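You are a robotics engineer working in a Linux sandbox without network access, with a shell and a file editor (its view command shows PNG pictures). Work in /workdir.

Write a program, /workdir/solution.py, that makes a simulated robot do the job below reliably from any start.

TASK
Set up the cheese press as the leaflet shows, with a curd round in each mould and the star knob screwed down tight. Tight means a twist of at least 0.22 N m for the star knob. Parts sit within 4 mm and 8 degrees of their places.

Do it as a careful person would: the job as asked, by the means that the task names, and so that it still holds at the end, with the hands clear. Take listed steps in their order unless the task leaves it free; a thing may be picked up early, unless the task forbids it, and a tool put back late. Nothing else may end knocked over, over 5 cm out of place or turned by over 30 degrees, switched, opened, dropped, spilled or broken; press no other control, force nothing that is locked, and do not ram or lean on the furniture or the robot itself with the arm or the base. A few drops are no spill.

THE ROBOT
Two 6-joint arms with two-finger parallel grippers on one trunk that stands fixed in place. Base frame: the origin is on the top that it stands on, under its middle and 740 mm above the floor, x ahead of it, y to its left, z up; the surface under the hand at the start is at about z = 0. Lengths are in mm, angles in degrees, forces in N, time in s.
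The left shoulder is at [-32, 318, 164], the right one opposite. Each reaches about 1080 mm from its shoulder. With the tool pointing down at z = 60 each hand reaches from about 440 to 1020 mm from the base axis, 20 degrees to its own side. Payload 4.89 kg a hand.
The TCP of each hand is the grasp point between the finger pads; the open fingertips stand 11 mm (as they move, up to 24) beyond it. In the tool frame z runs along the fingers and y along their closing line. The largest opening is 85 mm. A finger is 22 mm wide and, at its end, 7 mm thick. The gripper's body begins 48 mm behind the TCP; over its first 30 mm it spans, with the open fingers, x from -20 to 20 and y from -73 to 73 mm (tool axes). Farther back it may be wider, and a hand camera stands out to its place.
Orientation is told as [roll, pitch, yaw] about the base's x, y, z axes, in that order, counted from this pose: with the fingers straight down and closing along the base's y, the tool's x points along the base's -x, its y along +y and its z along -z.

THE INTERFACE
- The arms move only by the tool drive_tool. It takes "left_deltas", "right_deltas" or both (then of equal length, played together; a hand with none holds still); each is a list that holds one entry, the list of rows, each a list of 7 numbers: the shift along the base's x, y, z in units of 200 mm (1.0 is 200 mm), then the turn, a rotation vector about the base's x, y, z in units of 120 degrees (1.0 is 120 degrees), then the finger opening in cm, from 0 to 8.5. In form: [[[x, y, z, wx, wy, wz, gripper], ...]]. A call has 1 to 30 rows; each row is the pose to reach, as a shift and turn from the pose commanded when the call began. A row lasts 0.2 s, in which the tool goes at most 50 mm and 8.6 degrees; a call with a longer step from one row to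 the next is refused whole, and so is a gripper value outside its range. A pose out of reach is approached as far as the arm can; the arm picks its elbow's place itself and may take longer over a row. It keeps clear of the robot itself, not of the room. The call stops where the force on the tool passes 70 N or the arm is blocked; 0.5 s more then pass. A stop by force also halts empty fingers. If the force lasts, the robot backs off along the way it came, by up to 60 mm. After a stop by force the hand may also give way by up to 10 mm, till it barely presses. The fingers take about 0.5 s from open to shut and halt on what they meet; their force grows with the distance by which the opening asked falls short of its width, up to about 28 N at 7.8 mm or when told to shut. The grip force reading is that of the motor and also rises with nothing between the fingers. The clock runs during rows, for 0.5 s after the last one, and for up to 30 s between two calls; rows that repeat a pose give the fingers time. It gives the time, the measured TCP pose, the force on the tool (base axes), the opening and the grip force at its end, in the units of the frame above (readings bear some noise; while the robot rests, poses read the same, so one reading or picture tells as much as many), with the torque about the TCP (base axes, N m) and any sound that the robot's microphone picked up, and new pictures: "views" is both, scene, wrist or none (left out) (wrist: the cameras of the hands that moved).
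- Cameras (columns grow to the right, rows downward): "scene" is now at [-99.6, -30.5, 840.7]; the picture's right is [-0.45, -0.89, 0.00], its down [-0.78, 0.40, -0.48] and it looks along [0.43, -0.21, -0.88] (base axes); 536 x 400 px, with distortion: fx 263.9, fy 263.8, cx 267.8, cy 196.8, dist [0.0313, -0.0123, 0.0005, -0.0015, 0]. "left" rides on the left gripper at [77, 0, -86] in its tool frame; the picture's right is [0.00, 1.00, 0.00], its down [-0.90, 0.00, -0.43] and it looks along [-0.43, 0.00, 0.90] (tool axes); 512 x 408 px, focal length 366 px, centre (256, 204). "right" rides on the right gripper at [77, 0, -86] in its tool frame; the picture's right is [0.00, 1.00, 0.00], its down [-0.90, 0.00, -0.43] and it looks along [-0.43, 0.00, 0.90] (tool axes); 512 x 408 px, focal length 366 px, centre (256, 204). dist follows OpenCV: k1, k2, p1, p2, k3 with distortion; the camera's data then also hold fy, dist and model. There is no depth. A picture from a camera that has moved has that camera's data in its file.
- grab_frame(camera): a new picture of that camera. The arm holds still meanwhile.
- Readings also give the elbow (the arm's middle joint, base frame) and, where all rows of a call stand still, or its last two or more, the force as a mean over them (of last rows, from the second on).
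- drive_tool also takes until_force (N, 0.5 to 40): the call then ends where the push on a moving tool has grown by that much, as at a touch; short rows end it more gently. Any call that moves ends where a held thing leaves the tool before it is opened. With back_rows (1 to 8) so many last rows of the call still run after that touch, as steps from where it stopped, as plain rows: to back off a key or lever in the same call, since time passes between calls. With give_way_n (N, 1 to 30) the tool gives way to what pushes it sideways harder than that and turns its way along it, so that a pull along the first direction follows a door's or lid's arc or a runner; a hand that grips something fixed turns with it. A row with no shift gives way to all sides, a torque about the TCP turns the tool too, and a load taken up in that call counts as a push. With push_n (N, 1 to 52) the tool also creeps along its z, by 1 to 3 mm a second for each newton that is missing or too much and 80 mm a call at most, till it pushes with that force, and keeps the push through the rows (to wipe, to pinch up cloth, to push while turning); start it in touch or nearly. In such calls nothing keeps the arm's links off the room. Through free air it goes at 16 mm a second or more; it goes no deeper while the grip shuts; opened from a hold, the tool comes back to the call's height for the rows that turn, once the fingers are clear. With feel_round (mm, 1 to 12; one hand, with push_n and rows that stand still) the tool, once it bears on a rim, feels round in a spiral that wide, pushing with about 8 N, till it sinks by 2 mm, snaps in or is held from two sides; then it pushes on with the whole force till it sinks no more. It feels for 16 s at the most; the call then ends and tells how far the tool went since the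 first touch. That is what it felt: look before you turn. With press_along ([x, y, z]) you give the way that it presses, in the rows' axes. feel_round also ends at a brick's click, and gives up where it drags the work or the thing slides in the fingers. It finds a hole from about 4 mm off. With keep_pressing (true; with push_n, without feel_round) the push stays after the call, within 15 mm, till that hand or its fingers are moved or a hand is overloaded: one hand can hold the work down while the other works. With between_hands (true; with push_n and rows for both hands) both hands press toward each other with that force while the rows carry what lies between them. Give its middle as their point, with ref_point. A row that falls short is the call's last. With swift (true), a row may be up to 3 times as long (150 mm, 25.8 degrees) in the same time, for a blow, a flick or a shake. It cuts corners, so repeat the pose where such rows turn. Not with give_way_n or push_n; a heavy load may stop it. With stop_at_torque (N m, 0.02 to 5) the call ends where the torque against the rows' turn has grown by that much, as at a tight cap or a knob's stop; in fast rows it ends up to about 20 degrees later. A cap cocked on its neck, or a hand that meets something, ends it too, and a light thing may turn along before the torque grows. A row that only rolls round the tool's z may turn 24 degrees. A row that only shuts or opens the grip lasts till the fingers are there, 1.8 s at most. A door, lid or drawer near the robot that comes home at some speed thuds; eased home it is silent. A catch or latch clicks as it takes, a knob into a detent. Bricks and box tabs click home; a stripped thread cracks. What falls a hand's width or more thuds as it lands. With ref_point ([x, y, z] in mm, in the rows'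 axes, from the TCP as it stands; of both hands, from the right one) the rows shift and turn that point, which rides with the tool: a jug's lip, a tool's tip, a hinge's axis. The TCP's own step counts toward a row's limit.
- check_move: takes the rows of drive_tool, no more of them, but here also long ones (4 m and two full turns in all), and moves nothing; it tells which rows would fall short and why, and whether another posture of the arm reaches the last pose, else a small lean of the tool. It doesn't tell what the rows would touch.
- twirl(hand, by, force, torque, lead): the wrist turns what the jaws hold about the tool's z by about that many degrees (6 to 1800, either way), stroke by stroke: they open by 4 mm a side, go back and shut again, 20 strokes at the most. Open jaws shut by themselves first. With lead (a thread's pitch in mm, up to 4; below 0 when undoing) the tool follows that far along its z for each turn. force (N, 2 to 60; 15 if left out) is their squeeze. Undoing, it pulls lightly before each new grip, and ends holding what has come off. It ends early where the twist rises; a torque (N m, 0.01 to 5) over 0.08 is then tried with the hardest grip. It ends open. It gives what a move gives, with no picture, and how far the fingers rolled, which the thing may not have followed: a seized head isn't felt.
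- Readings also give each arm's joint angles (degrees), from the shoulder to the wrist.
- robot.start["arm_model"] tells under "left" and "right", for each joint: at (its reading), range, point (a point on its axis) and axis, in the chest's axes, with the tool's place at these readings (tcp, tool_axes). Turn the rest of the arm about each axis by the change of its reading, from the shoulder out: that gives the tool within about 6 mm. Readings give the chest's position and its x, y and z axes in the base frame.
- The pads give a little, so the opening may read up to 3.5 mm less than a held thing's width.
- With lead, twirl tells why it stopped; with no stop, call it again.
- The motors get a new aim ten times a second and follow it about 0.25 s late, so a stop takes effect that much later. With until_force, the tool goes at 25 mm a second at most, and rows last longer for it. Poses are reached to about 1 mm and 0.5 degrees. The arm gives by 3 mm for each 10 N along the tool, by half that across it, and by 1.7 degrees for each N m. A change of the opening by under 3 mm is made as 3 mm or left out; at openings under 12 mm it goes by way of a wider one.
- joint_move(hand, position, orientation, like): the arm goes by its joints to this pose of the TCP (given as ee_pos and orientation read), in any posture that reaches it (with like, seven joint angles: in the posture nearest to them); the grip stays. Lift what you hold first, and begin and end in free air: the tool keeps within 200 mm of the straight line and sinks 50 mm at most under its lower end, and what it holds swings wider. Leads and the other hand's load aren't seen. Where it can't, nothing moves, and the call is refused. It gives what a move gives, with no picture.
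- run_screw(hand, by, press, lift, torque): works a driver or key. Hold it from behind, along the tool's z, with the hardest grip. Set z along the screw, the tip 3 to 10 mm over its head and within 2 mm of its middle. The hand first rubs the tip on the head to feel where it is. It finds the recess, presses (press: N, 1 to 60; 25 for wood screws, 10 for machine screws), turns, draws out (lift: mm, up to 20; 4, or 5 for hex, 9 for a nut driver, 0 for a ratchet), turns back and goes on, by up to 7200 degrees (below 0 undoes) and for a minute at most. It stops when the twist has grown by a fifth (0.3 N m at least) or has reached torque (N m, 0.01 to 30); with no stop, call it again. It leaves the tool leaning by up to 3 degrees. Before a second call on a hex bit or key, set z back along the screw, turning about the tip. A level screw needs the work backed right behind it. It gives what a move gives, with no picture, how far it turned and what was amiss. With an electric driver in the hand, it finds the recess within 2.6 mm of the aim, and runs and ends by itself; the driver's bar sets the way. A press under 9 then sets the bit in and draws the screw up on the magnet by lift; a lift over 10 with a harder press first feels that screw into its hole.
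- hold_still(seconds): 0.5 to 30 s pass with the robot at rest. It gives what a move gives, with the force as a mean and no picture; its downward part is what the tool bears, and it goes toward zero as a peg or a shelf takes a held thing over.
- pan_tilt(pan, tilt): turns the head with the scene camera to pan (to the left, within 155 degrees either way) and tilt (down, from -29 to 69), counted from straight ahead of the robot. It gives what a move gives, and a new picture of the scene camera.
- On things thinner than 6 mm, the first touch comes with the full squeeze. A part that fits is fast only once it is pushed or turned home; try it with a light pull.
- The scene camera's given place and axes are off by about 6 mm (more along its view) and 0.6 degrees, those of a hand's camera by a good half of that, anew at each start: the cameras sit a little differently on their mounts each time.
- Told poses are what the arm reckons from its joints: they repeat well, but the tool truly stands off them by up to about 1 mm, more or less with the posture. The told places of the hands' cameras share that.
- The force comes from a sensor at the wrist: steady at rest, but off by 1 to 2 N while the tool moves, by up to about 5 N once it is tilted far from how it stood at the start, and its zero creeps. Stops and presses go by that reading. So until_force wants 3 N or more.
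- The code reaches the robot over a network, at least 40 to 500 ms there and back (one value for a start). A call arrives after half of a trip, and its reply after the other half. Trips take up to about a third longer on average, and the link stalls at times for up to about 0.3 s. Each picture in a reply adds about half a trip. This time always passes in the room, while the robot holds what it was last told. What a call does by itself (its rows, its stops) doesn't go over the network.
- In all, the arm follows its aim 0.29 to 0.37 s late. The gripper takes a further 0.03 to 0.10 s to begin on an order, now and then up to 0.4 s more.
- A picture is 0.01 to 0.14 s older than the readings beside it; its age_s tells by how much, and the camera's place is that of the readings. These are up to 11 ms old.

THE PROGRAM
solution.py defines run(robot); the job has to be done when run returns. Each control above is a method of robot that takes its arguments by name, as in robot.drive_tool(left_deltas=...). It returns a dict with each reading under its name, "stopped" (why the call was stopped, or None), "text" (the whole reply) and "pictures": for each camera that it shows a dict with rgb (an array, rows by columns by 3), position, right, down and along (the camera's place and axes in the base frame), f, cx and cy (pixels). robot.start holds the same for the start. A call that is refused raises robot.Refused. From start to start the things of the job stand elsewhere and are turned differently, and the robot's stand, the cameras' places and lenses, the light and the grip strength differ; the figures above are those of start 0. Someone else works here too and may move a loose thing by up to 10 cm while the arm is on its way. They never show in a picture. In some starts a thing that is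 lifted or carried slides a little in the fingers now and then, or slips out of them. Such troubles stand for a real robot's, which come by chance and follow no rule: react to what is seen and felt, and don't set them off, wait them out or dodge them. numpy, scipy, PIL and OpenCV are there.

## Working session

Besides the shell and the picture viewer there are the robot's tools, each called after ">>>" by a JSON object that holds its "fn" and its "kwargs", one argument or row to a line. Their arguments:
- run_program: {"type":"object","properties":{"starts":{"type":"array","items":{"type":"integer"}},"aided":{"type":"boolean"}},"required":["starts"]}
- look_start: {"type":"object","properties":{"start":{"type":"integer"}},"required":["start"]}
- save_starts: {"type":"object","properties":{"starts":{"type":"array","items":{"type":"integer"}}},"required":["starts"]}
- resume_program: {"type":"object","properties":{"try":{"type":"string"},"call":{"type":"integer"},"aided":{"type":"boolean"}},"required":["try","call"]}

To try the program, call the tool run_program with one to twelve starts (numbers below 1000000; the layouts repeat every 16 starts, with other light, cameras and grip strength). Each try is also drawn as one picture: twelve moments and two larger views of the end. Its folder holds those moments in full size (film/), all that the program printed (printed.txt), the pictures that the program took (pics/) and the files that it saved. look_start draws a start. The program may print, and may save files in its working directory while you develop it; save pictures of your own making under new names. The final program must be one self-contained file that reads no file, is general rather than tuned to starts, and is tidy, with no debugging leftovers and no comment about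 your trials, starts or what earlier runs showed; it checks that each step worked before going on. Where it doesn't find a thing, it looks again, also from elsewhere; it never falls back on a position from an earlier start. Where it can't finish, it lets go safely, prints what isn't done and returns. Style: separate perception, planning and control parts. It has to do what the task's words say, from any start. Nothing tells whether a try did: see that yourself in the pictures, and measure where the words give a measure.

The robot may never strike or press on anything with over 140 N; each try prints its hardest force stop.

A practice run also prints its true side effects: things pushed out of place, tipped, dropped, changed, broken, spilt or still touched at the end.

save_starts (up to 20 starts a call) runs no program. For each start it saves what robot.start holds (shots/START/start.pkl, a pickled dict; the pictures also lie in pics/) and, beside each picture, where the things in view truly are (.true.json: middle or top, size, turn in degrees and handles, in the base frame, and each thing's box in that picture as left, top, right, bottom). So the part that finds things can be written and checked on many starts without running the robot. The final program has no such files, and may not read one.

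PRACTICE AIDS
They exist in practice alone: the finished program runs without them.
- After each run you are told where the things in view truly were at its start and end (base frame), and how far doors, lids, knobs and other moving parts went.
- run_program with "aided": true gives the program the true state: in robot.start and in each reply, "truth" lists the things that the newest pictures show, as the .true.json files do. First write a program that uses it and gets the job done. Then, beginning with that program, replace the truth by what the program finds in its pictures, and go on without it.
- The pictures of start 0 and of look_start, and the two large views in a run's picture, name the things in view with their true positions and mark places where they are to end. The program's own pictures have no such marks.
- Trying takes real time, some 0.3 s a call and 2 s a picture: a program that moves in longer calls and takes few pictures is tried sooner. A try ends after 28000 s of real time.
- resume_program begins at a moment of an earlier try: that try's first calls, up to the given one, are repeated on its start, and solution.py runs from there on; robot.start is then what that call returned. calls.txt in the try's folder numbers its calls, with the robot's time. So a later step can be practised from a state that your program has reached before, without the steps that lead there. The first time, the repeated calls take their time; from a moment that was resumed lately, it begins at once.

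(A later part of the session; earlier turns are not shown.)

```bash
cd /workdir/dev/src; cat 30_grasp.py 40_control.py 45_moves.py
```

```text
# =============================================================================
# PLANNING: grasps, and the ways to and from them
# =============================================================================

def grip_rule(width, pinch, lowest, approaches, hold, release, most_tilt, sites=((0, 0, 0, 0),)):
    """How a kind is held: its width at the pinch's height, how low the pads go and the openings to use.

    Sites are the x, y and yaw of the hand on the thing, each with a cost.
    """
    return SimpleNamespace(**locals())


PAN_SITES = ([(-32, y, 0, 0) for y in (-44.85, 44.85)] + [(32, y, 0, 8) for y in (-44.85, 44.85)]
             + [(x, 0, 90, 25) for x in (-99.8, 99.8)])
BAR_SITES = [(0, 0, 0, 0), (-30, 0, 0, 14), (-64, 0, 0, 24), (64, 0, 0, 28)]
GRIPS = {"pan": grip_rule(2.3, 15, 5.5, (8,), 0, 8, 15, PAN_SITES),
         "mould": grip_rule(58, 46, 32, (76, 66), 50, 67, 45),
         "curd": grip_rule(48, 42, 36, (68, 57), 43.5, 57, 15),
         "follower": grip_rule(24, 28, 14, (42, 32), 14, 36, 45),
         "bar": grip_rule(34, 12, 6, (48, 41), 24, 44, 45, BAR_SITES),
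         "spring": grip_rule(19, 21, 8, (34, 26), 11, 29, 45),
         "washer": grip_rule(28, 8, 1.8, (42, 35), 18, 36, 15),
         "knob": grip_rule(45, 16, 4, (62, 54), 35, 56, 30)}
PAD_HALF_WIDTH = 11.0
MOST_LEAN = 45.0
WAY_SHARES = np.array([0.0, 0.07, 0.17, 0.32, 0.52, 0.75, 1.0])
GOOD_MERIT, POOR_MERIT = 52.0, 5.0
RUN_UP = 11.0
STRETCHED_ELBOW = 26.0


def grasps(kind, tipped=False):
    """Tool poses in a thing's frame with their tilts and costs, the cheapest first. A tipped thing has more."""
    rule, result = GRIPS[kind], []
    ways = [(rule.pinch, rule.pinch - rule.lowest, tilt, tilt) for tilt in range(-rule.most_tilt, rule.most_tilt + 1, 15)]
    if tipped:
        pinch, fallen = rule.pinch if kind == "follower" else SHAPES[kind][:, 6].max() / 2, LYING_TILT[kind]
        below = min(15.0, moved(ATTITUDES[kind][1].rest, pinch * UP)[2] - 1.2)
        leans = {"follower": [-MOST_LEAN], "mould": [-MOST_LEAN, 0.0, MOST_LEAN]}.get(kind, [-MOST_LEAN, 0.0])
        ways += [(pinch, below, side * (fallen + lean), lean) for lean in leans for side in ((1, -1) if lean else (1,))]
    for pinch, below, tilt, lean in ways:
        depth = (below - PAD_HALF_WIDTH * abs(np.sin(np.radians(lean)))) / np.cos(np.radians(lean))
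        for x, y, yaw, cost in rule.sites:
            pose = standing(x, y, pinch, yaw) @ pointing_down(0, tilt) @ shift(z=depth - finger_reach(rule.width))
            result.append(SimpleNamespace(pose=pose, tilt=tilt, cost=cost + 0.6 * abs(tilt)))
    return sorted(result, key=lambda grasp: grasp.cost)


def attitude_on_table(load):
    """How a load is set down: upright, or as near to that as the hand can lean, or else on its side."""
    level = pointing_down() @ load.pose
    lean = np.degrees(np.arctan2(level[0, 2], level[2, 2]))
    if abs(lean) < MOST_LEAN + 3:
        return np.eye(4)
    left = 90.0 if abs(lean) > 82 else abs(lean) - MOST_LEAN
    return grounded(load.kind, turn(y=np.sign(lean) * left - lean) @ level)


def come_to_rest(kind, pose):
    """A thing as it stands once it has been let go on the table."""
    thing = Thing(kind, pose)
    return thing if is_lying(thing) else Thing(kind, standing(*pose[:2, 3], 0.0, yaw_of(pose)))


def yaws(step):
    return np.array([turn(z=yaw) for yaw in np.arange(0, 360, step)])


def twins(thing):
    """Turns of a thing's frame that leave it looking the same."""
    turns = yaws(SYMMETRY.get(thing.kind, 15))
    if is_tipped(thing) and thing.kind in REVERSIBLE:
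        return np.vstack([turns, end_for_end(thing.kind) @ turns])
    return turns


def exits(end, load, clear_of=None):
    """Straight moves, with their costs, from a grasp into free air. They lie in the plane between the fingers.

    Off a thing that reaches up to a given height, the move is upright.
    """
    *ends, radius = load.capsule()
    rise = max((clear_of or LOW_TRAVEL) + 12 + radius - moved(end, np.array(ends))[:, 2].min(), LOW_TRAVEL + 32 - end[2, 3])
    if clear_of:
        return [(rise * UP, 0.0)]
    closing = end[:3, 1]
    up = unit(UP - closing * closing[2])
    ahead = np.cross(closing, up)
    lean = np.round(np.degrees(np.arctan2(-end[:3, 2] @ ahead, -end[:3, 2] @ up)))
    angles = {0.0, lean, *np.clip([lean - 35, lean + 35], -50, 50)}
    return [(rise / up[2] * (up + np.tan(np.radians(angle)) * ahead), 0.25 * abs(angle)) for angle in angles]


class Planner:
    """Finds which hand can take a thing where, and how."""

    def __init__(self, room):
        self.room = room
        self.failed = {hand: np.zeros((0, 6)) for hand in HANDS}

    @contextmanager
    def trying(self, hand, way):
        """Holds any trouble that comes up against a way, so that others are preferred afterwards."""
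        try:
            yield
        except Trouble:
            self.failed[hand] = np.vstack([self.failed[hand], way.joints[0]])
            raise

    def distrust(self, hand, joints):
        return 12 * (joint_distance(joints, self.failed[hand]) < 120).sum(axis=-1)

    def best_way(self, space, poses, load, openings, near, clear_of=None):
        """The best straight way between free air and the grasp of a load in one of some poses, or None."""
        ends = poses @ inverse(load.pose)
        level = (np.abs(ends[:, 2, 1]) < 0.6) & (ends[:, 2, 2] < -0.65)
        ways = [SimpleNamespace(end=end, out=out, cost=cost + 40 * end[2, 1] ** 2)
                for end in ends[level] for out, cost in exits(end, load, clear_of)]
        if not ways:
            return None
        tools = np.array([[shift(*(share * way.out)) @ way.end for share in WAY_SHARES] for way in ways])
        joints = joint_angles(space.hand, tools).reshape(len(ways), -1, 6)
        rows = np.flatnonzero(within_limits(joints).all(axis=1))
        if not len(rows):
            return None
        margins = space.way_margins(joints[rows], openings[0], load)
        hopes = margins / 2 + 24 - joint_distance(joints[rows, -1], near) / 150 - [ways[row].cost for row in rows]
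        hopes -= (STRETCHED_ELBOW - joints[rows, :, 2].min(axis=1)).clip(0)
        hopes -= self.distrust(space.hand, joints[rows, :1])
        best = None
        for hope, row in sorted(zip(hopes[margins > 0], rows[margins > 0]), reverse=True):
            for opening, cost in zip(openings, (0, 10)):
                if best and hope - cost <= best.merit:
                    break
                gap = space.hand_gap(tools[row], hand_slabs(GRIPS[load.kind].width, opening))
                if gap > 1.5 and not clear_of:
                    gap = min(gap, 2 * space.load_gap(tools[row, 1:], load))
                merit = hope - cost - 2 * max(0.0, 12 - gap)
                if gap > 1.5 and (best is None or merit > best.merit):
                    best = SimpleNamespace(**vars(ways[row]), joints=joints[row], opening=opening, merit=merit, gap=gap)
        return best

    def pick(self, space, thing, grasp, near):
        """The best way to a grasp on a thing. A tipped follower has to be passed at the width of its disc."""
        openings = (66, 58) if thing.kind == "follower" and is_tipped(thing) else GRIPS[thing.kind].approaches
        return self.best_way(space, thing.pose @ twins(thing), Thing(thing.kind, inverse(grasp.pose)), openings, near)

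    def picks(self, thing, postures, instead_of=None):
        """All ways to take a thing up, the best first."""
        plans = [SimpleNamespace(thing=thing, hand=hand, grasp=grasp, pick=pick, merit=pick.merit - grasp.cost)
                 for hand in HANDS for space in [Space(self.room, hand, [instead_of or thing])]
                 for grasp in grasps(thing.kind, is_tipped(thing)) if (pick := self.pick(space, thing, grasp, postures[hand]))]
        return sorted(plans, key=lambda plan: -plan.merit)

    def place(self, space, load, goal, near):
        return self.best_way(space, goal.poses, load, [GRIPS[load.kind].release], near, goal.clear_of)

    def direct(self, thing, goal, postures, instead_of=None):
        """The best plan to take a thing straight to a goal, or None."""
        spaces, best = [Space(self.room, hand, [instead_of or thing]) for hand in HANDS], None
        for grasp in grasps(thing.kind, is_tipped(thing)):
            if best and best.merit > GOOD_MERIT - grasp.cost + 8 * (grasp.cost == best.grasp.cost):
                break
            for space in spaces if thing.kind != "knob" or not grasp.tilt else ():
                pick = self.pick(space, thing, grasp, postures[space.hand])
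                place = pick and self.place(space, Thing(thing.kind, inverse(grasp.pose)), goal, pick.joints[-1])
                if place and (best is None or pick.merit + place.merit - grasp.cost > best.merit):
                    best = SimpleNamespace(thing=thing, hand=space.hand, grasp=grasp, pick=pick, place=place, goal=goal,
                                           merit=pick.merit + place.merit - grasp.cost)
        return best

    def rests(self, load, hands, without=()):
        """Goals on the bare table with room for a load, the handiest for some hands first."""
        spots, size = at_height(self.room.bare_cells, 0.0), SKINS[load.kind][:, 0].max()
        room = cKDTree(self.room.obstacles(without).data[:, :2]).query(spots[:, :2])[0]
        room = np.minimum(room, self.room.within_edges(spots).min(axis=1) - 30) - size
        reaches = np.array([np.linalg.norm((spots - FOOT[hand])[:, :2], axis=1) for hand in hands])
        costs = (np.abs(reaches - 560) - 180).clip(0).sum(axis=0) + 3 * (70 - room).clip(0)
        costs += 0.15 * np.linalg.norm(spots - self.room.all("base")[0].pose[:3, 3], axis=1)
        order = np.argsort(costs)
        return [SimpleNamespace(poses=shift(*spot) @ yaws(15) @ attitude_on_table(load), clear_of=None, side=None)
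                for spot in spots[order][room[order] > 15][:12]]

    def staged(self, thing, goal, postures):
        """A plan to set a thing down where it is easier to take, or None."""
        spaces = {hand: Space(self.room, hand, [thing]) for hand in HANDS}
        plain = Thing(thing.kind, inverse(grasps(thing.kind)[0].pose))
        takers = [hand for hand in HANDS if self.place(spaces[hand], plain, goal, postures[hand])]
        for plan in self.picks(thing, postures)[:4]:
            hand, load = plan.hand, Thing(thing.kind, inverse(plan.grasp.pose))
            for rest in self.rests(load, {hand, hand if hand in takers else OTHER[hand]}, [thing]):
                place = self.place(spaces[hand], load, rest, plan.pick.joints[-1])
                if place and self.is_handy(come_to_rest(thing.kind, place.end @ load.pose), goal, postures, thing):
                    return SimpleNamespace(**vars(plan), place=place, goal=rest)
        return None

    def is_handy(self, thing, goal, postures, instead_of):
        """Whether a thing could be taken straight to a goal or, if it lies, be set upright."""
        if is_lying(thing):
            return any(abs(plan.grasp.tilt) < 82 for plan in self.picks(thing, postures, instead_of))
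        return self.direct(thing, goal, postures, instead_of) is not None

    def stroke(self, space, thing, heading, length, yaw):
        """The way down behind a thing for shut fingers that then push it some length along a heading, or None."""
        along, points = turn(z=heading)[:3, 0], thing.points()
        start = thing.middle - along * (dot(thing.middle - points, along).max() + RUN_UP + PAD_HALF_WIDTH)
        end = shift(*start[:2], points[:, 2].min() + 3 + finger_reach(0.0)) @ pointing_down(heading + yaw)
        way = SimpleNamespace(end=end, out=(LOW_TRAVEL + 50 - end[2, 3]) * UP, push=(length + RUN_UP) * along, opening=0.0)
        tools = np.array([shift(*(push + share * way.out)) @ end
                          for push in np.linspace(way.push, 0, 4) for share in WAY_SHARES[::2]])
        joints = joint_angles(space.hand, tools)
        if not within_limits(joints).all() or space.way_margins(joints[None], 0.0)[0] < 0:
            return None
        way.joints, way.gap = joints[-4:], space.hand_gap(tools, hand_slabs(0.0))
        way.merit = min(way.gap, 12.0) - self.distrust(space.hand, way.joints[0])
        return way if way.gap > 1.5 else None

    def pushed(self, thing, goal, postures):
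        """A plan to push a thing away from what keeps the fingers from getting round it, or None."""
        spaces = [Space(self.room, hand, [thing]) for hand in HANDS]
        headings = np.arange(0, 360, 90 if SYMMETRY.get(thing.kind) == 180 else 30) + yaw_of(thing.pose)
        for length, heading in lattice([35.0, 60.0, 90.0], headings):
            track = [Thing(thing.kind, shift(*turn(z=heading)[:3, 0] * gone) @ thing.pose) for gone in np.linspace(0, length, 6)]
            gaps = [spaces[0].thing_gap(passing) for passing in track]
            if min(gaps) < min(gaps[0], 5.0) - 2 or self.room.within_edges(track[-1].points()).min() < 30:
                continue
            plans = [SimpleNamespace(thing=thing, hand=space.hand, pick=way, goal=None, merit=way.merit)
                     for space in spaces for yaw in (0, 90, -90) if (way := self.stroke(space, thing, heading, length, yaw))]
            if plans and self.is_handy(track[-1], goal, postures, thing):
                return max(plans, key=lambda plan: plan.merit)
        return None
# =============================================================================
# CONTROL
# =============================================================================

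class Arms:
    """Moves the two arms and keeps their latest readings."""

    def __init__(self, robot):
        self.robot, self.reading = robot, robot.start
        self.opening, self.shortfalls = dict.fromkeys(HANDS, WIDE_OPEN), 0
        self.optics = {camera: Optics(picture, self.pose(camera) if camera in HANDS else np.eye(4))
                       for camera, picture in robot.start["pictures"].items()}

    def call(self, control, **arguments):
        try:
            self.reading = {**self.reading, "stopped": None, **getattr(self.robot, control)(**arguments)}
        except self.robot.Refused as refusal:
            raise Trouble(f"{control} was refused: {refusal}") from refusal
        return self.reading

    def pose(self, hand):
        pose = shift(*self.reading[hand + "_ee_pos"])
        pose[:3, :3] = Rotation.from_euler("xyz", self.reading[hand + "_orientation"], degrees=True).as_matrix()
        return pose @ pointing_down()

    def joints(self, hand):
        return np.delete(np.array(self.reading[hand + "_joint angles"], float), 2)

    def width(self, hand):
        return self.reading[hand + "_grip_width"]

    def squeeze(self, hand):
        return self.reading[hand + "_grasp_force"]

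    def drive(self, hand, poses, **options):
        """One call that takes the tool through poses. Tells why it was stopped, if it was."""
        start = self.pose(hand)
        rows = np.column_stack([(poses[:, :3, 3] - start[:3, 3]) / 200, turn_between(start, poses) / 120,
                                np.full(len(poses), self.opening[hand] / 10)])
        return self.call("drive_tool", **{hand + "_deltas": [rows.tolist()]}, **options)["stopped"]

    def play(self, hand, poses):
        """Takes the tool through any number of poses, and checks that it got there."""
        while len(poses):
            swings = np.linalg.norm(turn_between(np.concatenate([[self.pose(hand)], poses[:-1]]), poses), axis=1)
            count = min(30, np.searchsorted(np.cumsum(swings), 165.0))
            stopped = self.drive(hand, poses[:count])
            if stopped:
                raise Trouble(f"the {hand} arm was stopped: {stopped}")
            self.check_arrival(hand, poses[count - 1])
            poses = poses[count:]

    def check_arrival(self, hand, wanted):
        reached = self.pose(hand)
        if np.linalg.norm((reached - wanted)[:3, 3]) > 4 or np.linalg.norm(turn_between(reached, wanted)) > 2.5:
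            self.shortfalls += 1
            raise FellShort(f"the {hand} arm fell short")

    def line(self, hand, pose, step=45.0):
        self.play(hand, steps_between(self.pose(hand), pose, step))

    def feel(self, hand, pose, force, step=5.0):
        """Goes slowly towards a pose until the hand is pushed with a force. Tells how far off it then is."""
        poses = steps_between(self.pose(hand), pose, step)
        for first in range(0, len(poses), 30):
            if self.drive(hand, poses[first:first + 30], until_force=force):
                return np.linalg.norm((self.pose(hand) - pose)[:3, 3])
        self.check_arrival(hand, pose)
        return 0.0

    def feel_round(self, hand, radius, force=8.0):
        """Feels in a spiral for the hole that the load bears beside, and pushes it down into it."""
        self.drive(hand, self.pose(hand)[None], feel_round=radius, push_n=force, press_along=[0, 0, -1])

    def follow(self, hand, postures):
        """Goes through postures in straight joint moves."""
        legs = [np.linspace(one, other, int(joint_distance(one, other) / 2) + 2)
                for one, other in zip(postures, postures[1:])]
        tools = tool_poses(hand, np.vstack(legs))
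        rows = np.maximum(np.linalg.norm(np.diff(tools[:, :3, 3], axis=0), axis=1) / 42,
                          np.linalg.norm(turn_between(tools[:-1], tools[1:]), axis=1) / 7.4).cumsum()
        eased = np.concatenate([[0.4], np.arange(1.1, rows[-1] - 0.4), [rows[-1] - 0.4]]).clip(0, rows[-1])
        self.play(hand, tools[np.append(np.searchsorted(rows, np.sort(eased)) + 1, -1)])

    def grip(self, hand, opening):
        self.opening[hand] = float(np.clip(opening, 0, WIDE_OPEN))
        self.drive(hand, self.pose(hand)[None])

    def twirl(self, hand, angle, torque, lead):
        """Turns what is between the fingers, and ends with them open. Tells why it stopped early, if it did."""
        stopped = self.call("twirl", hand=hand, by=angle, force=25, torque=torque, lead=lead)["stopped"]
        self.opening[hand] = self.width(hand)
        return stopped

    def surroundings(self, hand):
        """What of the robot may stand in a camera's view."""
        links = [some(arm_capsules(arm, self.joints(arm)), slice(0, 5 if arm == hand else None)) for arm in HANDS]
        return [(ones[0], others[0], radii) for ones, others, radii in links]

    def view(self, camera):
        """The view in the latest reply."""
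        hand = {"tool": self.pose(camera), "opening": self.width(camera)} if camera in HANDS else {}
        return self.optics[camera].view(self.reading["pictures"][camera], capsules=self.surroundings(camera), **hand)

    def look(self, hand):
        self.call("grab_frame", camera=hand)
        return self.view(hand)

    def look_round(self, pan, tilt):
        self.call("pan_tilt", pan=pan, tilt=tilt)
        return self.view("scene")
def densely(postures, step=80.0):
    """Postures all along the straight joint moves through some postures."""
    return np.vstack([np.linspace(one, other, int(joint_distance(one, other) / step) + 2)
                      for one, other in zip(postures, postures[1:])])


def busy_postures(hand):
    """Postures all over the middle of the table, where both arms work."""
    joints = joint_angles(hand, np.array([shift(x, y, 200) @ pointing_down(yaw)
                                          for x, y, yaw in lattice([300, 600], [-200, 0, 200], [-60, 60])]))
    return joints[np.isfinite(joints).all(axis=1)]


class Mover:
    """Takes the arms about the room, and each one out of the other's way."""

    def __init__(self, arms, room):
        self.arms, self.room = arms, room
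        self.load = dict.fromkeys(HANDS)

    def space(self, hand, without=()):
        return Space(self.room, hand, without, self.arms.joints(OTHER[hand]))

    def route(self, space, goal, caution=0.0):
        hand = space.hand
        return space.route(self.arms.joints(hand), goal, self.arms.opening[hand], self.load[hand], caution)

    def go(self, hand, goal):
        """Takes an arm to a posture, round the other arm as that stands."""
        for caution in (0.0, 12.0, 24.0):
            if joint_distance(self.arms.joints(hand), goal) < 2:
                return
            try:
                return self.arms.follow(hand, self.route(self.space(hand), goal, caution))
            except FellShort:
                note("fell short", hand, self.arms.joints(hand), self.arms.joints(OTHER[hand]), goal)
        raise FellShort(f"the {hand} arm did not get through")

    def travel(self, hand, goal):
        """Takes an arm to a posture, with the other arm folded away first if it is in the way."""
        self.make_room(hand, densely(self.route(Space(self.room, hand), goal)))
        self.go(hand, goal)

    def lift_clear(self, hand):
        """Raises a hand well above the press, or as far towards that as there is room."""
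        pose = self.arms.pose(hand)
        joints = joint_angles(hand, np.array([shift(z=z) @ pose for z in (100, 60, 30)]))
        free = joints[self.space(hand).travel_margins(joints, self.arms.opening[hand]) > 5]
        if pose[2, 3] < POST_TOP + 140 and len(free):
            self.go(hand, free[0])

    def make_room(self, hand, postures):
        """Folds the other arm away if it stands too near to postures of this one; after shortfalls, farther."""
        other, wanted = OTHER[hand], arm_capsules(hand, postures, WIDE_OPEN, self.load[hand])
        now = self.arms.joints(other)
        gap, enough = arm_gaps(other, now[None], wanted)[0], min(44 + 8 * self.arms.shortfalls, 76)
        if gap > enough:
            return
        rests = folded(np.arange(-160.0, 161.0, 16.0), [np.clip(now[5], -120, 120)])
        rests = rests[self.space(other).travel_margins(rests, self.arms.opening[other], self.load[other]) > 5]
        gaps = arm_gaps(other, rests, wanted)
        merits = 25 * gaps.clip(None, enough + 4) + 3 * gaps.clip(None, 90) + arm_gaps(other, rests, arm_capsules(hand, busy_postures(hand))).clip(None, 120)
        order = np.argsort(joint_distance(rests, now) / 40 + 3 * (rests[:, 0] - 10).clip(0) - merits)
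        for rest in rests[order][gaps[order] > gap + 10][:3]:
            try:
                note("rest", other, rest, round(gap))
                return self.go(other, rest)
            except Trouble as trouble:
                print(f"A rest was left out: {trouble}.")
```

```bash
cd /workdir/dev/src; cat 50_scout.py 55_handle.py
```

```text
class Scout:
    """Looks the table over with the cameras and fills the room with what it finds."""

    def __init__(self, arms, mover):
        self.arms, self.mover, self.room = arms, mover, mover.room

    def view_from(self, hand, posture):
        """A list of the view from a posture; it is empty if the arm cannot get there."""
        try:
            self.mover.go(hand, posture)
        except Trouble as trouble:
            print(f"A viewpoint was left out: {trouble}.")
            return []
        return [self.arms.look(hand)]

    def tour(self, hand, survey, least_gain):
        """One hand's pictures from high up."""
        views = []
        self.mover.make_room(hand, busy_postures(hand))
        survey.prepare(hand, self.arms.joints(OTHER[hand]))
        while (posture := survey.next_posture(self.arms.joints(hand), least_gain)) is not None:
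            for view in self.view_from(hand, posture):
                survey.note(view)
                views.append(view)
        return views

    def lacking(self):
        return [kind for kind, (count, _) in INVENTORY.items()
                if kind not in SUPPORTS and len(self.room.all(kind)) < count]

    def survey(self, overviews):
        """Looks, and looks again from elsewhere, until nothing is lacking. Then maps the rest of the table."""
        survey, views = Survey(self.room, self.arms.optics), {hand: [] for hand in HANDS}
        for view in overviews:
            survey.note(view, worth=0.0)
        for least_gain in (7.0, 1.2, 0.4):
            for hand in HANDS:
                views[hand] += self.tour(hand, survey, least_gain)
            table = take_stock(self.room, views["left"] + views["right"], overviews)
            for hand in filter(views.get, HANDS):
                self.arms.optics[hand].mount = calibrate(views[hand], self.room.things)
            if not self.lacking():
                break
            survey.need = np.maximum(survey.need, 0.03)
        self.room.clutter, self.room.bare_cells = table.clutter(self.room.things), table.open_cells()
        if self.room.all("leaflet"):
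            self.room.travel_height = LOW_TRAVEL

    def views_from(self, hand, postures):
        """The views from some postures, taken in turn from the nearer end."""
        if len(postures):
            self.mover.make_room(hand, densely(np.vstack([self.arms.joints(hand), postures])))
        order = -1 if self.arms.joints(hand)[5] > 0 else 1
        return [view for posture in postures[::order] for view in self.view_from(hand, posture)]

    def calibrate(self, hand):
        """Finds exactly where a hand's camera sits, from views all round a large thing."""
        views = self.views_from(hand, calibration_postures(Space(self.room, hand), self.room.things))
        if len(views) > 2:
            self.arms.optics[hand].mount = calibrate(views, self.room.things)

    def close_views(self, thing):
        """Up to three views of a thing from near by, taken with the hand that gets round it best."""
        rounds = {hand: postures_round(Space(self.room, hand), thing) for hand in HANDS}
        hand = max(HANDS, key=lambda hand: len(rounds[hand]))
        return self.views_from(hand, thinned(rounds[hand], 3))

    def find(self, place, first_hand):
        """Looks for what is lacking, first near a place and then all over the table."""
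        survey, views = Survey(self.room, self.arms.optics), []
        distances = np.linalg.norm((survey.cells - place)[:, :2], axis=1)
        for radius in (150.0, 400.0, np.inf):
            survey.need = np.where(distances < radius, np.maximum(survey.need * bool(views), 0.3), 0.0)
            for hand in (first_hand, OTHER[first_hand]):
                more = self.tour(hand, survey, 1.5)
                views += more
                if more:
                    count = len(self.room.things)
                    take_stock(self.room, views)
                    for thing in self.room.things[count:]:
                        locate(thing, views, self.room.things, reach=20.0)
                    note("find", radius, hand, len(views), self.lacking())
                if not self.lacking():
                    return
        self.room.mistakes.clear()
CURD_SQUEEZE = 1.2


class Handler:
    """Takes things, keeps an eye on them in the fingers and sets them down."""

    def __init__(self, arms, mover, planner):
        self.arms, self.mover, self.room, self.planner = arms, mover, mover.room, planner
        self.way_back = dict.fromkeys(HANDS)
        self.last_loss = None

    def held(self, hand):
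        load = self.mover.load[hand]
        return Thing(load.kind, self.arms.pose(hand) @ load.pose)

    def go_in(self, hand, hover):
        """Goes to where a straight way down begins, and keeps that place to come back to."""
        self.arms.line(hand, hover)
        self.way_back[hand] = hover[:3, 3]

    def come_out(self, hand):
        """Goes back along the straight way, if the hand is on one, as far as the arm reaches."""
        if self.way_back[hand] is not None:
            pose = self.arms.pose(hand)
            with suppress(FellShort):
                self.arms.line(hand, shift(*(self.way_back[hand] - pose[:3, 3])) @ pose, 18.0)
            self.way_back[hand] = None

    def forget(self, hand, thing):
        """Notes that a thing has to be looked for."""
        self.last_loss = thing.middle, hand
        if thing in self.room.things:
            self.room.things.remove(thing)
            self.room.mistakes.append(thing)

    def reach(self, plan):
        """Brings the fingers down at a thing. Gives their pose on it, or None if the plan no longer fits."""
        arms, hand, thing = self.arms, plan.hand, plan.thing
        arms.opening[hand] = plan.pick.opening
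        self.mover.travel(hand, plan.pick.joints[-1])
        grasp, planned = inverse(thing.pose) @ plan.pick.end, thing.points()
        if not locate(thing, [arms.look(hand)], self.room.things):
            self.forget(hand, thing)
            raise Trouble(f"the {thing.kind} is not where it was seen")
        change = np.linalg.norm(thing.points() - planned, axis=1).max()
        note("hover", thing.kind, round(change, 1), thing.pose[:3, 3], round(tilt_of(thing.pose), 1))
        if change > np.clip(plan.pick.gap - 1.5, 2.0, 6.0):
            return None
        self.go_in(hand, shift(*plan.pick.out) @ thing.pose @ grasp)
        if arms.feel(hand, thing.pose @ grasp, 5.0) > 2.0:
            raise Trouble(f"the hand was stopped on its way to the {thing.kind}")
        return grasp

    def push(self, plan):
        """Pushes a thing gently along the table with the fingers shut."""
        hand, stroke = plan.hand, plan.pick.push
        self.mover.make_room(hand, plan.pick.joints)
        if self.reach(plan) is None:
            return
        left = self.arms.feel(hand, shift(*stroke) @ self.arms.pose(hand), 8.0)
        gone = unit(stroke) * max(0.0, np.linalg.norm(stroke) - left - RUN_UP)
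        plan.thing.pose, self.way_back[hand] = shift(*gone) @ plan.thing.pose, self.way_back[hand] + gone
        self.come_out(hand)
        if left > 10:
            raise Trouble(f"the {plan.thing.kind} did not slide")

    def take(self, plan):
        """Grips a thing. Tells if it did, rather than finding that the plan no longer fits."""
        arms, hand, thing = self.arms, plan.hand, plan.thing
        self.mover.make_room(hand, np.vstack([plan.pick.joints, plan.place.joints]))
        grasp = self.reach(plan)
        if grasp is None:
            return False
        if not is_still_there(thing, arms.look(hand), self.room.things):
            raise Trouble(f"the {thing.kind} is not between the fingers")
        in_hand = inverse(arms.pose(hand)) @ thing.pose @ grasp @ inverse(plan.grasp.pose)
        self.close_on(hand, thing.kind)
        if not self.width_fits(hand, thing.kind):
            width = arms.width(hand)
            arms.grip(hand, plan.pick.opening)
            raise Trouble(f"the fingers closed to {width:.0f} mm on the {thing.kind}")
        self.room.things.remove(thing)
        self.mover.load[hand] = Thing(thing.kind, shift(y=(inverse(plan.grasp.pose) - in_hand)[1, 3]) @ in_hand)
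        return True

    def close_on(self, hand, kind):
        """Closes the fingers on a thing. A curd is squeezed in the smallest steps, and no harder than it takes."""
        hold = GRIPS[kind].hold
        for opening in hold + 3.0 * np.arange(3, -3, -1) if kind == "curd" else [hold]:
            self.arms.grip(hand, opening)
            if self.arms.squeeze(hand) > CURD_SQUEEZE * (1 if opening <= hold else 2):
                return

    def width_fits(self, hand, kind):
        rule = GRIPS[kind]
        least = rule.hold - 8 if kind == "curd" else max(1.2, rule.width - 4.5)
        return least < self.arms.width(hand) < rule.width + 3

    def check_load(self, hand):
        """Measures how the load sits in the fingers, and gives the view. A load that is gone is forgotten."""
        load, view = self.mover.load[hand], self.arms.look(hand)
        share, pose = place_in_hand(load, view)
        if share < 0.25 or not self.width_fits(hand, load.kind):
            self.forget(hand, self.let_go(hand))
            raise Trouble(f"the {load.kind} has slipped out of the fingers")
        load.pose = pose
        return view

    def way_to(self, hand, goal):
        """The straight way down to a goal for the load as it sits now, or None."""
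        return self.planner.place(Space(self.room, hand), self.mover.load[hand], goal, self.arms.joints(hand))

    def let_go(self, hand):
        """Opens the fingers and gives the thing that was held."""
        thing = self.held(hand)
        self.arms.grip(hand, max(GRIPS[thing.kind].release, self.arms.opening[hand]))
        self.mover.load[hand] = None
        return thing

    def set_down(self, hand, goals):
        """Sets the load down at the first of some goals on the table that it can be taken to."""
        arms, load = self.arms, self.mover.load[hand]
        way = next(filter(None, (self.way_to(hand, goal) for goal in goals)), None)
        if way is None:
            raise Trouble(f"there is no room to set the {load.kind} down")
        pose = way.end @ load.pose
        with self.planner.trying(hand, way):
            self.mover.travel(hand, way.joints[-1])
            self.check_load(hand)
            end = pose @ inverse(load.pose)
            self.go_in(hand, shift(*way.out) @ end)
            if arms.feel(hand, shift(*10 * unit(way.out)) @ end, 4.0) > 2.0:
                raise Trouble(f"something is in the way of the {load.kind}")
            arms.feel(hand, shift(z=-2.0) @ end, 3.0, 1.5)
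        self.room.add(come_to_rest(self.let_go(hand).kind, pose))
        self.come_out(hand)

    def free(self, hand):
        """Gets a hand out into free air, and sets down on the table whatever it holds."""
        self.come_out(hand)
        load = self.mover.load[hand]
        if load:
            self.check_load(hand)
            self.set_down(hand, self.planner.rests(load, [hand]))


TIGHT = 0.35
THREAD_LEAD = 1.5


class Fitter:
    """Puts held parts into the press."""

    def __init__(self, handler, scout, press):
        self.handler, self.scout, self.press = handler, scout, press
        self.arms, self.mover, self.room = handler.arms, handler.mover, handler.room

    def find_guides(self, hand, guides, view):
        """Measures where the things are that the load has to fit."""
        others, before = self.room.things + [self.handler.held(hand)], [guide.pose for guide in guides]
        spreads = [upright_spread(guide.kind, 3.0, 0.5, 0.05) for guide in guides]
        shares = fit(guides, spreads, [view], others, COARSE_TO_FINE)
        note("guides", np.round(shares, 2).tolist(), [(guide.pose - pose)[:3, 3] for guide, pose in zip(guides, before)])
        for guide, share, pose in zip(guides, shares, before):
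            guide.pose = guide.pose if share > GOOD_SHARE else pose
        if shares[0] <= GOOD_SHARE:
            self.press.in_doubt = True
            raise Trouble(f"the {guides[0].kind} is not as it was")

    def insert(self, hand, side):
        """Takes the load to the press, lowers it onto its seat and lets go."""
        handler, press, load = self.handler, self.press, self.mover.load[hand]
        guides, way = press.guides(load.kind, side), handler.way_to(hand, press.goal(load.kind, side))
        if way is None or load.kind == "knob" and way.end[2, 2] > -0.995:
            raise Trouble(f"the {load.kind} sits badly in the fingers")
        twin = turn(z=yaw_of(inverse(press.seat(load.kind, side)) @ way.end @ load.pose))
        with handler.planner.trying(hand, way):
            self.mover.make_room(hand, way.joints)
            hover = shift(*way.out) @ way.end
            self.mover.travel(hand, viewing_posture(self.mover.space(hand), hover, load, guides, self.arms.optics[hand]))
            self.find_guides(hand, guides, handler.check_load(hand))
            self.seat_load(hand, press.seat(load.kind, side) @ twin, way.out[2])
        if load.kind == "knob":
            self.tighten(hand)
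        handler.let_go(hand)
        handler.come_out(hand)

    def seat_load(self, hand, seat, rise):
        """Brings the load down onto a seat from so high above where it is let go, slowly where it may catch."""
        arms, load = self.arms, self.mover.load[hand]
        entry = ENTRY_HEIGHT.get(load.kind, POST_TOP) - SEAT_HEIGHT[load.kind]
        last = RELEASE_ABOVE_SEAT.get(load.kind, 0.0)

        def above(height):
            return shift(z=height) @ seat @ inverse(load.pose)

        self.handler.go_in(hand, above(last + rise))
        if arms.feel(hand, above(entry + 10), 5.0) > 2.0:
            raise Trouble(f"something is in the way of the {load.kind}")
        self.handler.check_load(hand)
        arms.line(hand, above(entry + 5))
        self.lower(hand, seat, max(entry - 9, last), 1.5)
        if entry - 9 > last + 10:
            self.lower(hand, seat, last + 10, 5.0)
        self.lower(hand, seat, last, 1.5, overshoot=0.0 if load.kind == "curd" else 2.0)

    def lower(self, hand, seat, height, step, overshoot=0.0):
        """Lowers the load straight down to a height above its seat, feeling round where it catches."""
        def still_to_go():
            return self.handler.held(hand).pose[2, 3] - seat[2, 3] - height

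        kind = self.mover.load[hand].kind
        for attempts_left in (2, 1, 0):
            if still_to_go() + overshoot > 0.5:
                self.arms.feel(hand, shift(z=-still_to_go() - overshoot) @ self.arms.pose(hand), 3.0 + step, step)
            note("lowered", height, round(still_to_go(), 1))
            if still_to_go() < (5.0 if kind in ("pan", "curd") else 3.0):
                return
            if kind == "curd" or not attempts_left:
                raise Trouble(f"the {kind} does not go in")
            self.arms.feel_round(hand, 4.0)

    def tighten(self, hand):
        """Screws the knob down until the twist has twice risen to what is tight."""
        arms, post, stops = self.arms, self.press.base.pose[:2, 3], 0
        for angle in (360, *[1800] * 8):
            stopped = arms.twirl(hand, angle, TIGHT, THREAD_LEAD)
            stops = stops + 1 if stopped and "torque asked" in stopped else 0
            if stops == 2:
                return
            pose = arms.pose(hand)
            arms.line(hand, shift(*post, pose[2, 3]) @ pointing_down(yaw_of(pose) + 180))
        raise Trouble("the knob does not get tight")

    def confirm(self, hand, kind, side):
        """Looks, if need be twice, whether a part that was let go over the press sits in its place, and enters it."""
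        seat, things = self.press.seat(kind, side), self.room.things
        if np.linalg.norm((self.arms.pose(hand) - seat)[:2, 3]) > 130:
            return False
        part = seated_part(kind, seat, [self.arms.look(hand)], things)
        if part is None and (views := self.scout.close_views(Thing(kind, seat))):
            part = seated_part(kind, seat, views, things)
        if part:
            self.room.add(part)
            self.press.parts[kind, side] = part
        return part is not None

    def find_press(self):
        """Finds the base again, and moves the parts on it along with it."""
        base, before = self.press.base, self.press.base.pose
        views = self.scout.close_views(base)
        if not views or not locate(base, views, [base]):
            raise Trouble("the press base was not found again")
        for part in self.press.parts.values():
            part.pose = base.pose @ inverse(before) @ part.pose
        self.press.in_doubt = False
```

```bash
cd /workdir/dev/src; cat 60_job.py; cat ../log.py; cat ../t18.py; cat ../t9.py; cat ../n.sh; cat ../ed.py
```

```text
# =============================================================================
# THE JOB
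# =============================================================================

ATTEMPTS = 14


class Job:
    """Sets up the press, step by step."""

    def __init__(self, robot):
        self.arms, self.press = Arms(robot), Press()
        self.room = self.mover = self.planner = self.scout = self.handler = self.fitter = None

    def prepare(self):
        """Finds the table and everything on it, and where the hands' cameras sit."""
        overviews = [self.arms.view("scene")]
        for hand in HANDS:
            pose = self.arms.pose(hand)
            self.arms.line(hand, shift(z=max(0.0, 340 - pose[2, 3])) @ pose)
        overviews += [self.arms.look_round(pan, 55) for pan in (-60, 55)]
        self.equip(Room(find_table(overviews)))
        self.scout.survey(overviews)
        if not self.room.all("base"):
            raise Trouble("the press base was not found")
        for hand in HANDS[::-1]:
            self.scout.calibrate(hand)
        self.press.base = self.room.all("base")[0]

    def equip(self, room):
        self.room, self.mover, self.planner = room, Mover(self.arms, room), Planner(room)
        self.scout, self.handler = Scout(self.arms, self.mover), Handler(self.arms, self.mover, self.planner)
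        self.fitter = Fitter(self.handler, self.scout, self.press)

    def loose(self, kind):
        """The parts of a kind that lie on the table. What has gone missing is looked for first."""
        def known():
            return [thing for thing in self.room.all(kind) if thing not in self.press.parts.values()]

        if self.handler.last_loss or not known():
            place, hand = self.handler.last_loss or (self.press.base.middle, HANDS[0])
            self.handler.last_loss = None
            self.scout.find(place, hand)
        if not known():
            raise Trouble(f"the {kind} was not found")
        return known()

    def plan(self, kind):
        """The best plan to take a part to the press, or else to a handier place. Failing both, takes a closer look."""
        parts, postures = self.loose(kind), {hand: self.arms.joints(hand) for hand in HANDS}
        tasks = [(part, self.press.goal(kind, side)) for part in parts for side in self.press.sides(kind)]
        plans = []
        for way in (self.planner.direct, self.planner.staged, self.planner.pushed):
            if all(plan.merit < POOR_MERIT for plan in plans):
                plans += [plan for part, goal in tasks if (plan := way(part, goal, postures))]
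        if plans:
            return max(plans, key=lambda plan: plan.merit)
        for part in parts:
            views = self.scout.close_views(part)
            if not views or not locate(part, views, self.room.things):
                self.handler.forget(HANDS[0], part)
        raise Trouble(f"no hand can take the {kind} as it was seen")

    def deliver(self, plan):
        """Takes a gripped part to its goal. Tells whether it then sits in the press."""
        handler, hand, kind, side = self.handler, plan.hand, plan.thing.kind, plan.goal.side
        for _ in range(3):
            with reporting():
                handler.come_out(hand)
                handler.check_load(hand)
                if side is None:
                    handler.set_down(hand, [plan.goal])
                    return False
                self.fitter.insert(hand, side)
            if not self.mover.load[hand] or self.press.in_doubt:
                break
        if self.mover.load[hand] or side is None:
            return False
        handler.come_out(hand)
        place = self.arms.pose(hand)[:3, 3]
        seated = self.fitter.confirm(hand, kind, side)
        handler.last_loss = None if seated else (place, hand)
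        return seated

    def step(self, kind):
        """Fits one part of a kind."""
        for _ in range(ATTEMPTS):
            with reporting():
                for hand in HANDS:
                    self.handler.free(hand)
                if self.press.in_doubt:
                    self.fitter.find_press()
                plan = self.plan(kind)
                note("plan", kind, plan.hand, *((plan.grasp.tilt, plan.goal.side) if plan.goal else ("push", plan.pick.push)), round(plan.pick.gap), round(plan.merit))
                with self.planner.trying(plan.hand, plan.pick):
                    taken = self.handler.take(plan) if plan.goal else self.handler.push(plan)
                if taken and self.deliver(plan):
                    return
        raise Trouble(f"the {kind} could not be fitted")

    def do(self):
        self.prepare()
        for kind in STEPS[len(self.press.parts):]:
            self.step(kind)

    def withdraw(self):
        """Sets down whatever is still held, and raises the hands clear of the work."""
        for hand in HANDS if self.handler else ():
            for _ in range(3):
                with reporting():
                    self.handler.free(hand)
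                    self.mover.lift_clear(hand)
                    break


@contextmanager
def reporting():
    """Prints any trouble that comes up, and carries on."""
    try:
        yield
    except Trouble as trouble:
        print(f"Setback: {trouble}.")


def run(robot):
    job = Job(robot)
    try:
        job.do()
        print("The press is set up and its knob is tight.")
    except Trouble as trouble:
        print(f"Stopped: {trouble}. Not done: {', '.join(STEPS[len(job.press.parts):])}.")
    job.withdraw()
import pickle,time,traceback,sys
np.set_printoptions(precision=1,suppress=True,linewidth=220)
LOG=[];STATE={}
def note(*a):
    with open('notes.txt','a') as f: print(STATE.get('t'),*[round(float(x),2) if isinstance(x,(float,np.floating)) else x for x in a],file=f)
_call=Arms.call
def _logged_call(self,control,**arguments):
    STATE['n']=STATE.get('n',0)+1
    o=_call(self,control,**arguments);STATE['t']=f"{STATE['n']}@{o['time_s']:.0f}"
    fr=[f.name for f in traceback.extract_stack()[:-1]]
    if control in('grab_frame','pan_tilt'):
        cam=arguments.get('camera','scene');job=STATE.get('job');room=getattr(job,'room',None);mover=getattr(job,'mover',None)
        tag=[f for f in fr if f not in('look','look_round','<listcomp>')][-1]
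        LOG.append(dict(tag=tag,n=STATE['n'],mount=self.optics[cam].mount,reading={k:o[k] for k in o if k not in('pictures','text','arm_model')},
            picture={cam:dict(o['pictures'][cam],rgb=cv2.imencode('.png',o['pictures'][cam]['rgb'])[1])},
            things=[(t.kind,t.pose.copy()) for t in room.things] if room else [],load={h:(l.kind,l.pose.copy()) for h,l in mover.load.items() if l} if mover else {}))
    elif control!='drive_tool': h=arguments.get('hand','right');note('   ',control,arguments,o[h+'_ee_pos'],o[h+'_orientation'],[l for l in o['text'].split('\n') if l and not l.startswith(('time_s','left_','right_','chest','head','truth'))])
    else:
        h='left' if 'left_deltas' in arguments else 'right';opt={k:v for k,v in arguments.items() if 'deltas' not in k}
        if opt or o['stopped'] or 'grip' in fr[-3:] or o.get('sound'):
            note('      ',fr[-2],opt,'z',o[h+'_ee_pos'][2],'F',o[h+'_wrist_force'],'T',o[h+'_wrist_torque'],'w',o[h+'_grip_width'],o[h+'_grasp_force'],o['stopped'] or '',o.get('sound') or '')
        extra=[l for l in o['text'].split('\n') if l and not l.startswith(('time_s','left_','right_','chest','head','truth')) and 'joints allow' not in l and 'hardest press' not in l]
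        if extra and (not o['stopped'] or 'feel_round' in opt): note('      text:',extra)
    return o
Arms.call=_logged_call
_init=Job.__init__
def _job_init(self,robot): STATE['job']=self;_init(self,robot)
Job.__init__=_job_init
_step=Job.step
def _job_step(self,kind,*a,**k):
    r=self.room;p=self.press
    STATE.setdefault('snaps',{})[STATE['n']]=dict(edges=r.edges,things=[(t.kind,t.pose.copy()) for t in r.things],clutter=list(r.clutter),bare=r.bare_cells,height=r.travel_height,
        parts={k:r.things.index(t) for k,t in p.parts.items()},opening=dict(self.arms.opening),
        optics={c:(o.camera_in_tool,vars(o.lens),o.mount,list(o.tables)) for c,o in self.arms.optics.items()})
    note('STEP',kind)
    return _step(self,kind,*a,**k)
Job.step=_job_step
_print=print
def print(*a,**k):
    if 'file' not in k: note('PRINT',*a)
    _print(*a,**k)
_run=run
def run(robot):
    try: _run(robot)
    except Exception: note(traceback.format_exc());raise
    finally: pickle.dump(LOG,open('log.pkl','wb'));pickle.dump(STATE.get('snaps'),open('snaps.pkl','wb'))
"""t18.py run... : the survey's search scores against the truth. K=kinds to show; * = right, ! = chosen but wrong"""
import sol as S,numpy as np,data,sys,snap,time,re,json,os,pickle
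from sol import *
np.set_printoptions(precision=1,suppress=True,linewidth=200)
S.note=lambda *a:None
exec(open('aid_truth.py').read())
kinds=os.environ.get('K','').split(',')
for run in sys.argv[1:]:
    truth=LAYOUTS[int(run.split('start')[1])%16]['things']
    L=snap.log(run);first=min([l['n'] for l in L if l['things']],default=1e9)
    V=data.load(S,f'/workdir/runs/{run}/log.pkl',lambda l:l['n']<first);W=[v for v in V if v.cam!='scene'];O=[v for v in V if v.cam=='scene']
    room=Room(list(snap.snaps(run).values())[0]['edges']);out=[];t0=time.time()
    orig=S.search
    def spy(kind,*a,**k):
        F=orig(kind,*a,**k);n=INVENTORY[kind][0];tol=50 if kind=="leaflet" else 25
        def err(t): return min([np.hypot(t.middle[0]-u[1],t.middle[1]-u[2]) for u in truth if u[0]==kind],default=999)
        good=[(sc,t) for sc,t in F if err(t)<tol];bad=[(sc,t) for sc,t in F if err(t)>=tol]
        f=lambda sc,t:f"{sc:.2f}{'L' if is_lying(t) else ''}"
        if kind in kinds: out.append(kind[:4]+' '+','.join(f(*g) for g in good[:n])+' | '+' '.join(f(sc,t)+(f"({t.middle[0]:.0f},{t.middle[1]:.0f})" if len(kinds)<4 else "") for sc,t in bad[:2 if len(kinds)<2 else 1]))
        return F
    S.search=spy;take_stock(room,W,O);S.search=orig
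    lf=[u for u in truth if u[0]=='leaflet']
    print(run,len(W),f'{time.time()-t0:.0f}s',*out,lf and lf[0][1:3],sep='  ',flush=True)
import sol as S,numpy as np,sys,time
for k in dir(S): globals()[k]=getattr(S,k)
exec(open('aid_truth.py').read());exec(open('aid.py').read())
def bare(room):
    st=np.arange(-1290.,1291,30);c=S.lattice(st,st);c=c[room.within_edges(c).min(1)>20]
    return c[np.min([np.linalg.norm(c-FOOT[h][:2],axis=1) for h in HANDS],0)>130]
def desc(p): return f"{p.hand[0].upper()}{p.grasp.tilt or ''}"+(f"c{p.grasp.cost:.0f}" if p.thing.kind in('pan','bar') else '')+f"[{p.pick.gap:.0f}{'s' if p.pick.opening!=GRIPS[p.thing.kind].approaches[0] else ''};{p.place.gap:.0f};{p.merit:.0f}]"
def sim(room):
    room.bare_cells=bare(room);press=Press();press.base=room.all('base')[0];pl=Planner(room);out=[]
    post={h:folded([40 if h=='left' else 0],[0])[0] for h in HANDS}
    for kind in STEPS:
        loose=[t for t in room.all(kind) if t not in press.parts.values()];d=kind[:3]+':'
        if not loose: out.append(d+'absent');press.parts[kind,press.sides(kind)[0]]=Thing(kind,press.seat(kind,press.sides(kind)[0]));continue
        for _ in range(3):
            P=[p for t in loose for side in press.sides(kind) for p in [pl.direct(t,press.goal(kind,side),post)] if p]
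            if P:
                p=max(P,key=lambda p:p.merit);d+=desc(p);t,side=p.thing,p.goal.side;break
            side=press.sides(kind)[0];t=loose[0]
            p=pl.staged(t,press.goal(kind,side),post)
            if not p: d+='FAIL';break
            d+=desc(p)+'>';t.pose=p.place.end@inverse(p.grasp.pose)
        t.pose=press.seat(kind,side);press.parts[kind,side]=t;out.append(d)
    return out
if __name__=='__main__' or True:
  for s in map(int,sys.argv[1:]):
    t0=time.time();out=sim(layout_room(s));print(s,f'{time.time()-t0:.0f}s',' '.join(out),flush=True)
#!/bin/bash
# n.sh run_dir [from-pattern]
sed -n "/${2:-.}/,\$p" /workdir/runs/$1/notes.txt | sed 's/stopped in row \([0-9]*\) ([a-z]* hand): the force on the tool changed by as much as was asked/FS\1/; s/; the commanded pose now.*//; s/np.float64//g; s/array//g; s/  */ /g; s/\[ /[/g' | grep -v "feel {'until_force'.*[0-9] *$" | cut -c1-${3:-200}
def sub(f,a,b,n=1):
    f='/workdir/dev/src/'+f if '/' not in f else f
    s=open(f).read();assert s.count(a)>=1,(f,a);open(f,'w').write(s.replace(a,b) if n==0 else s.replace(a,b,n))
```

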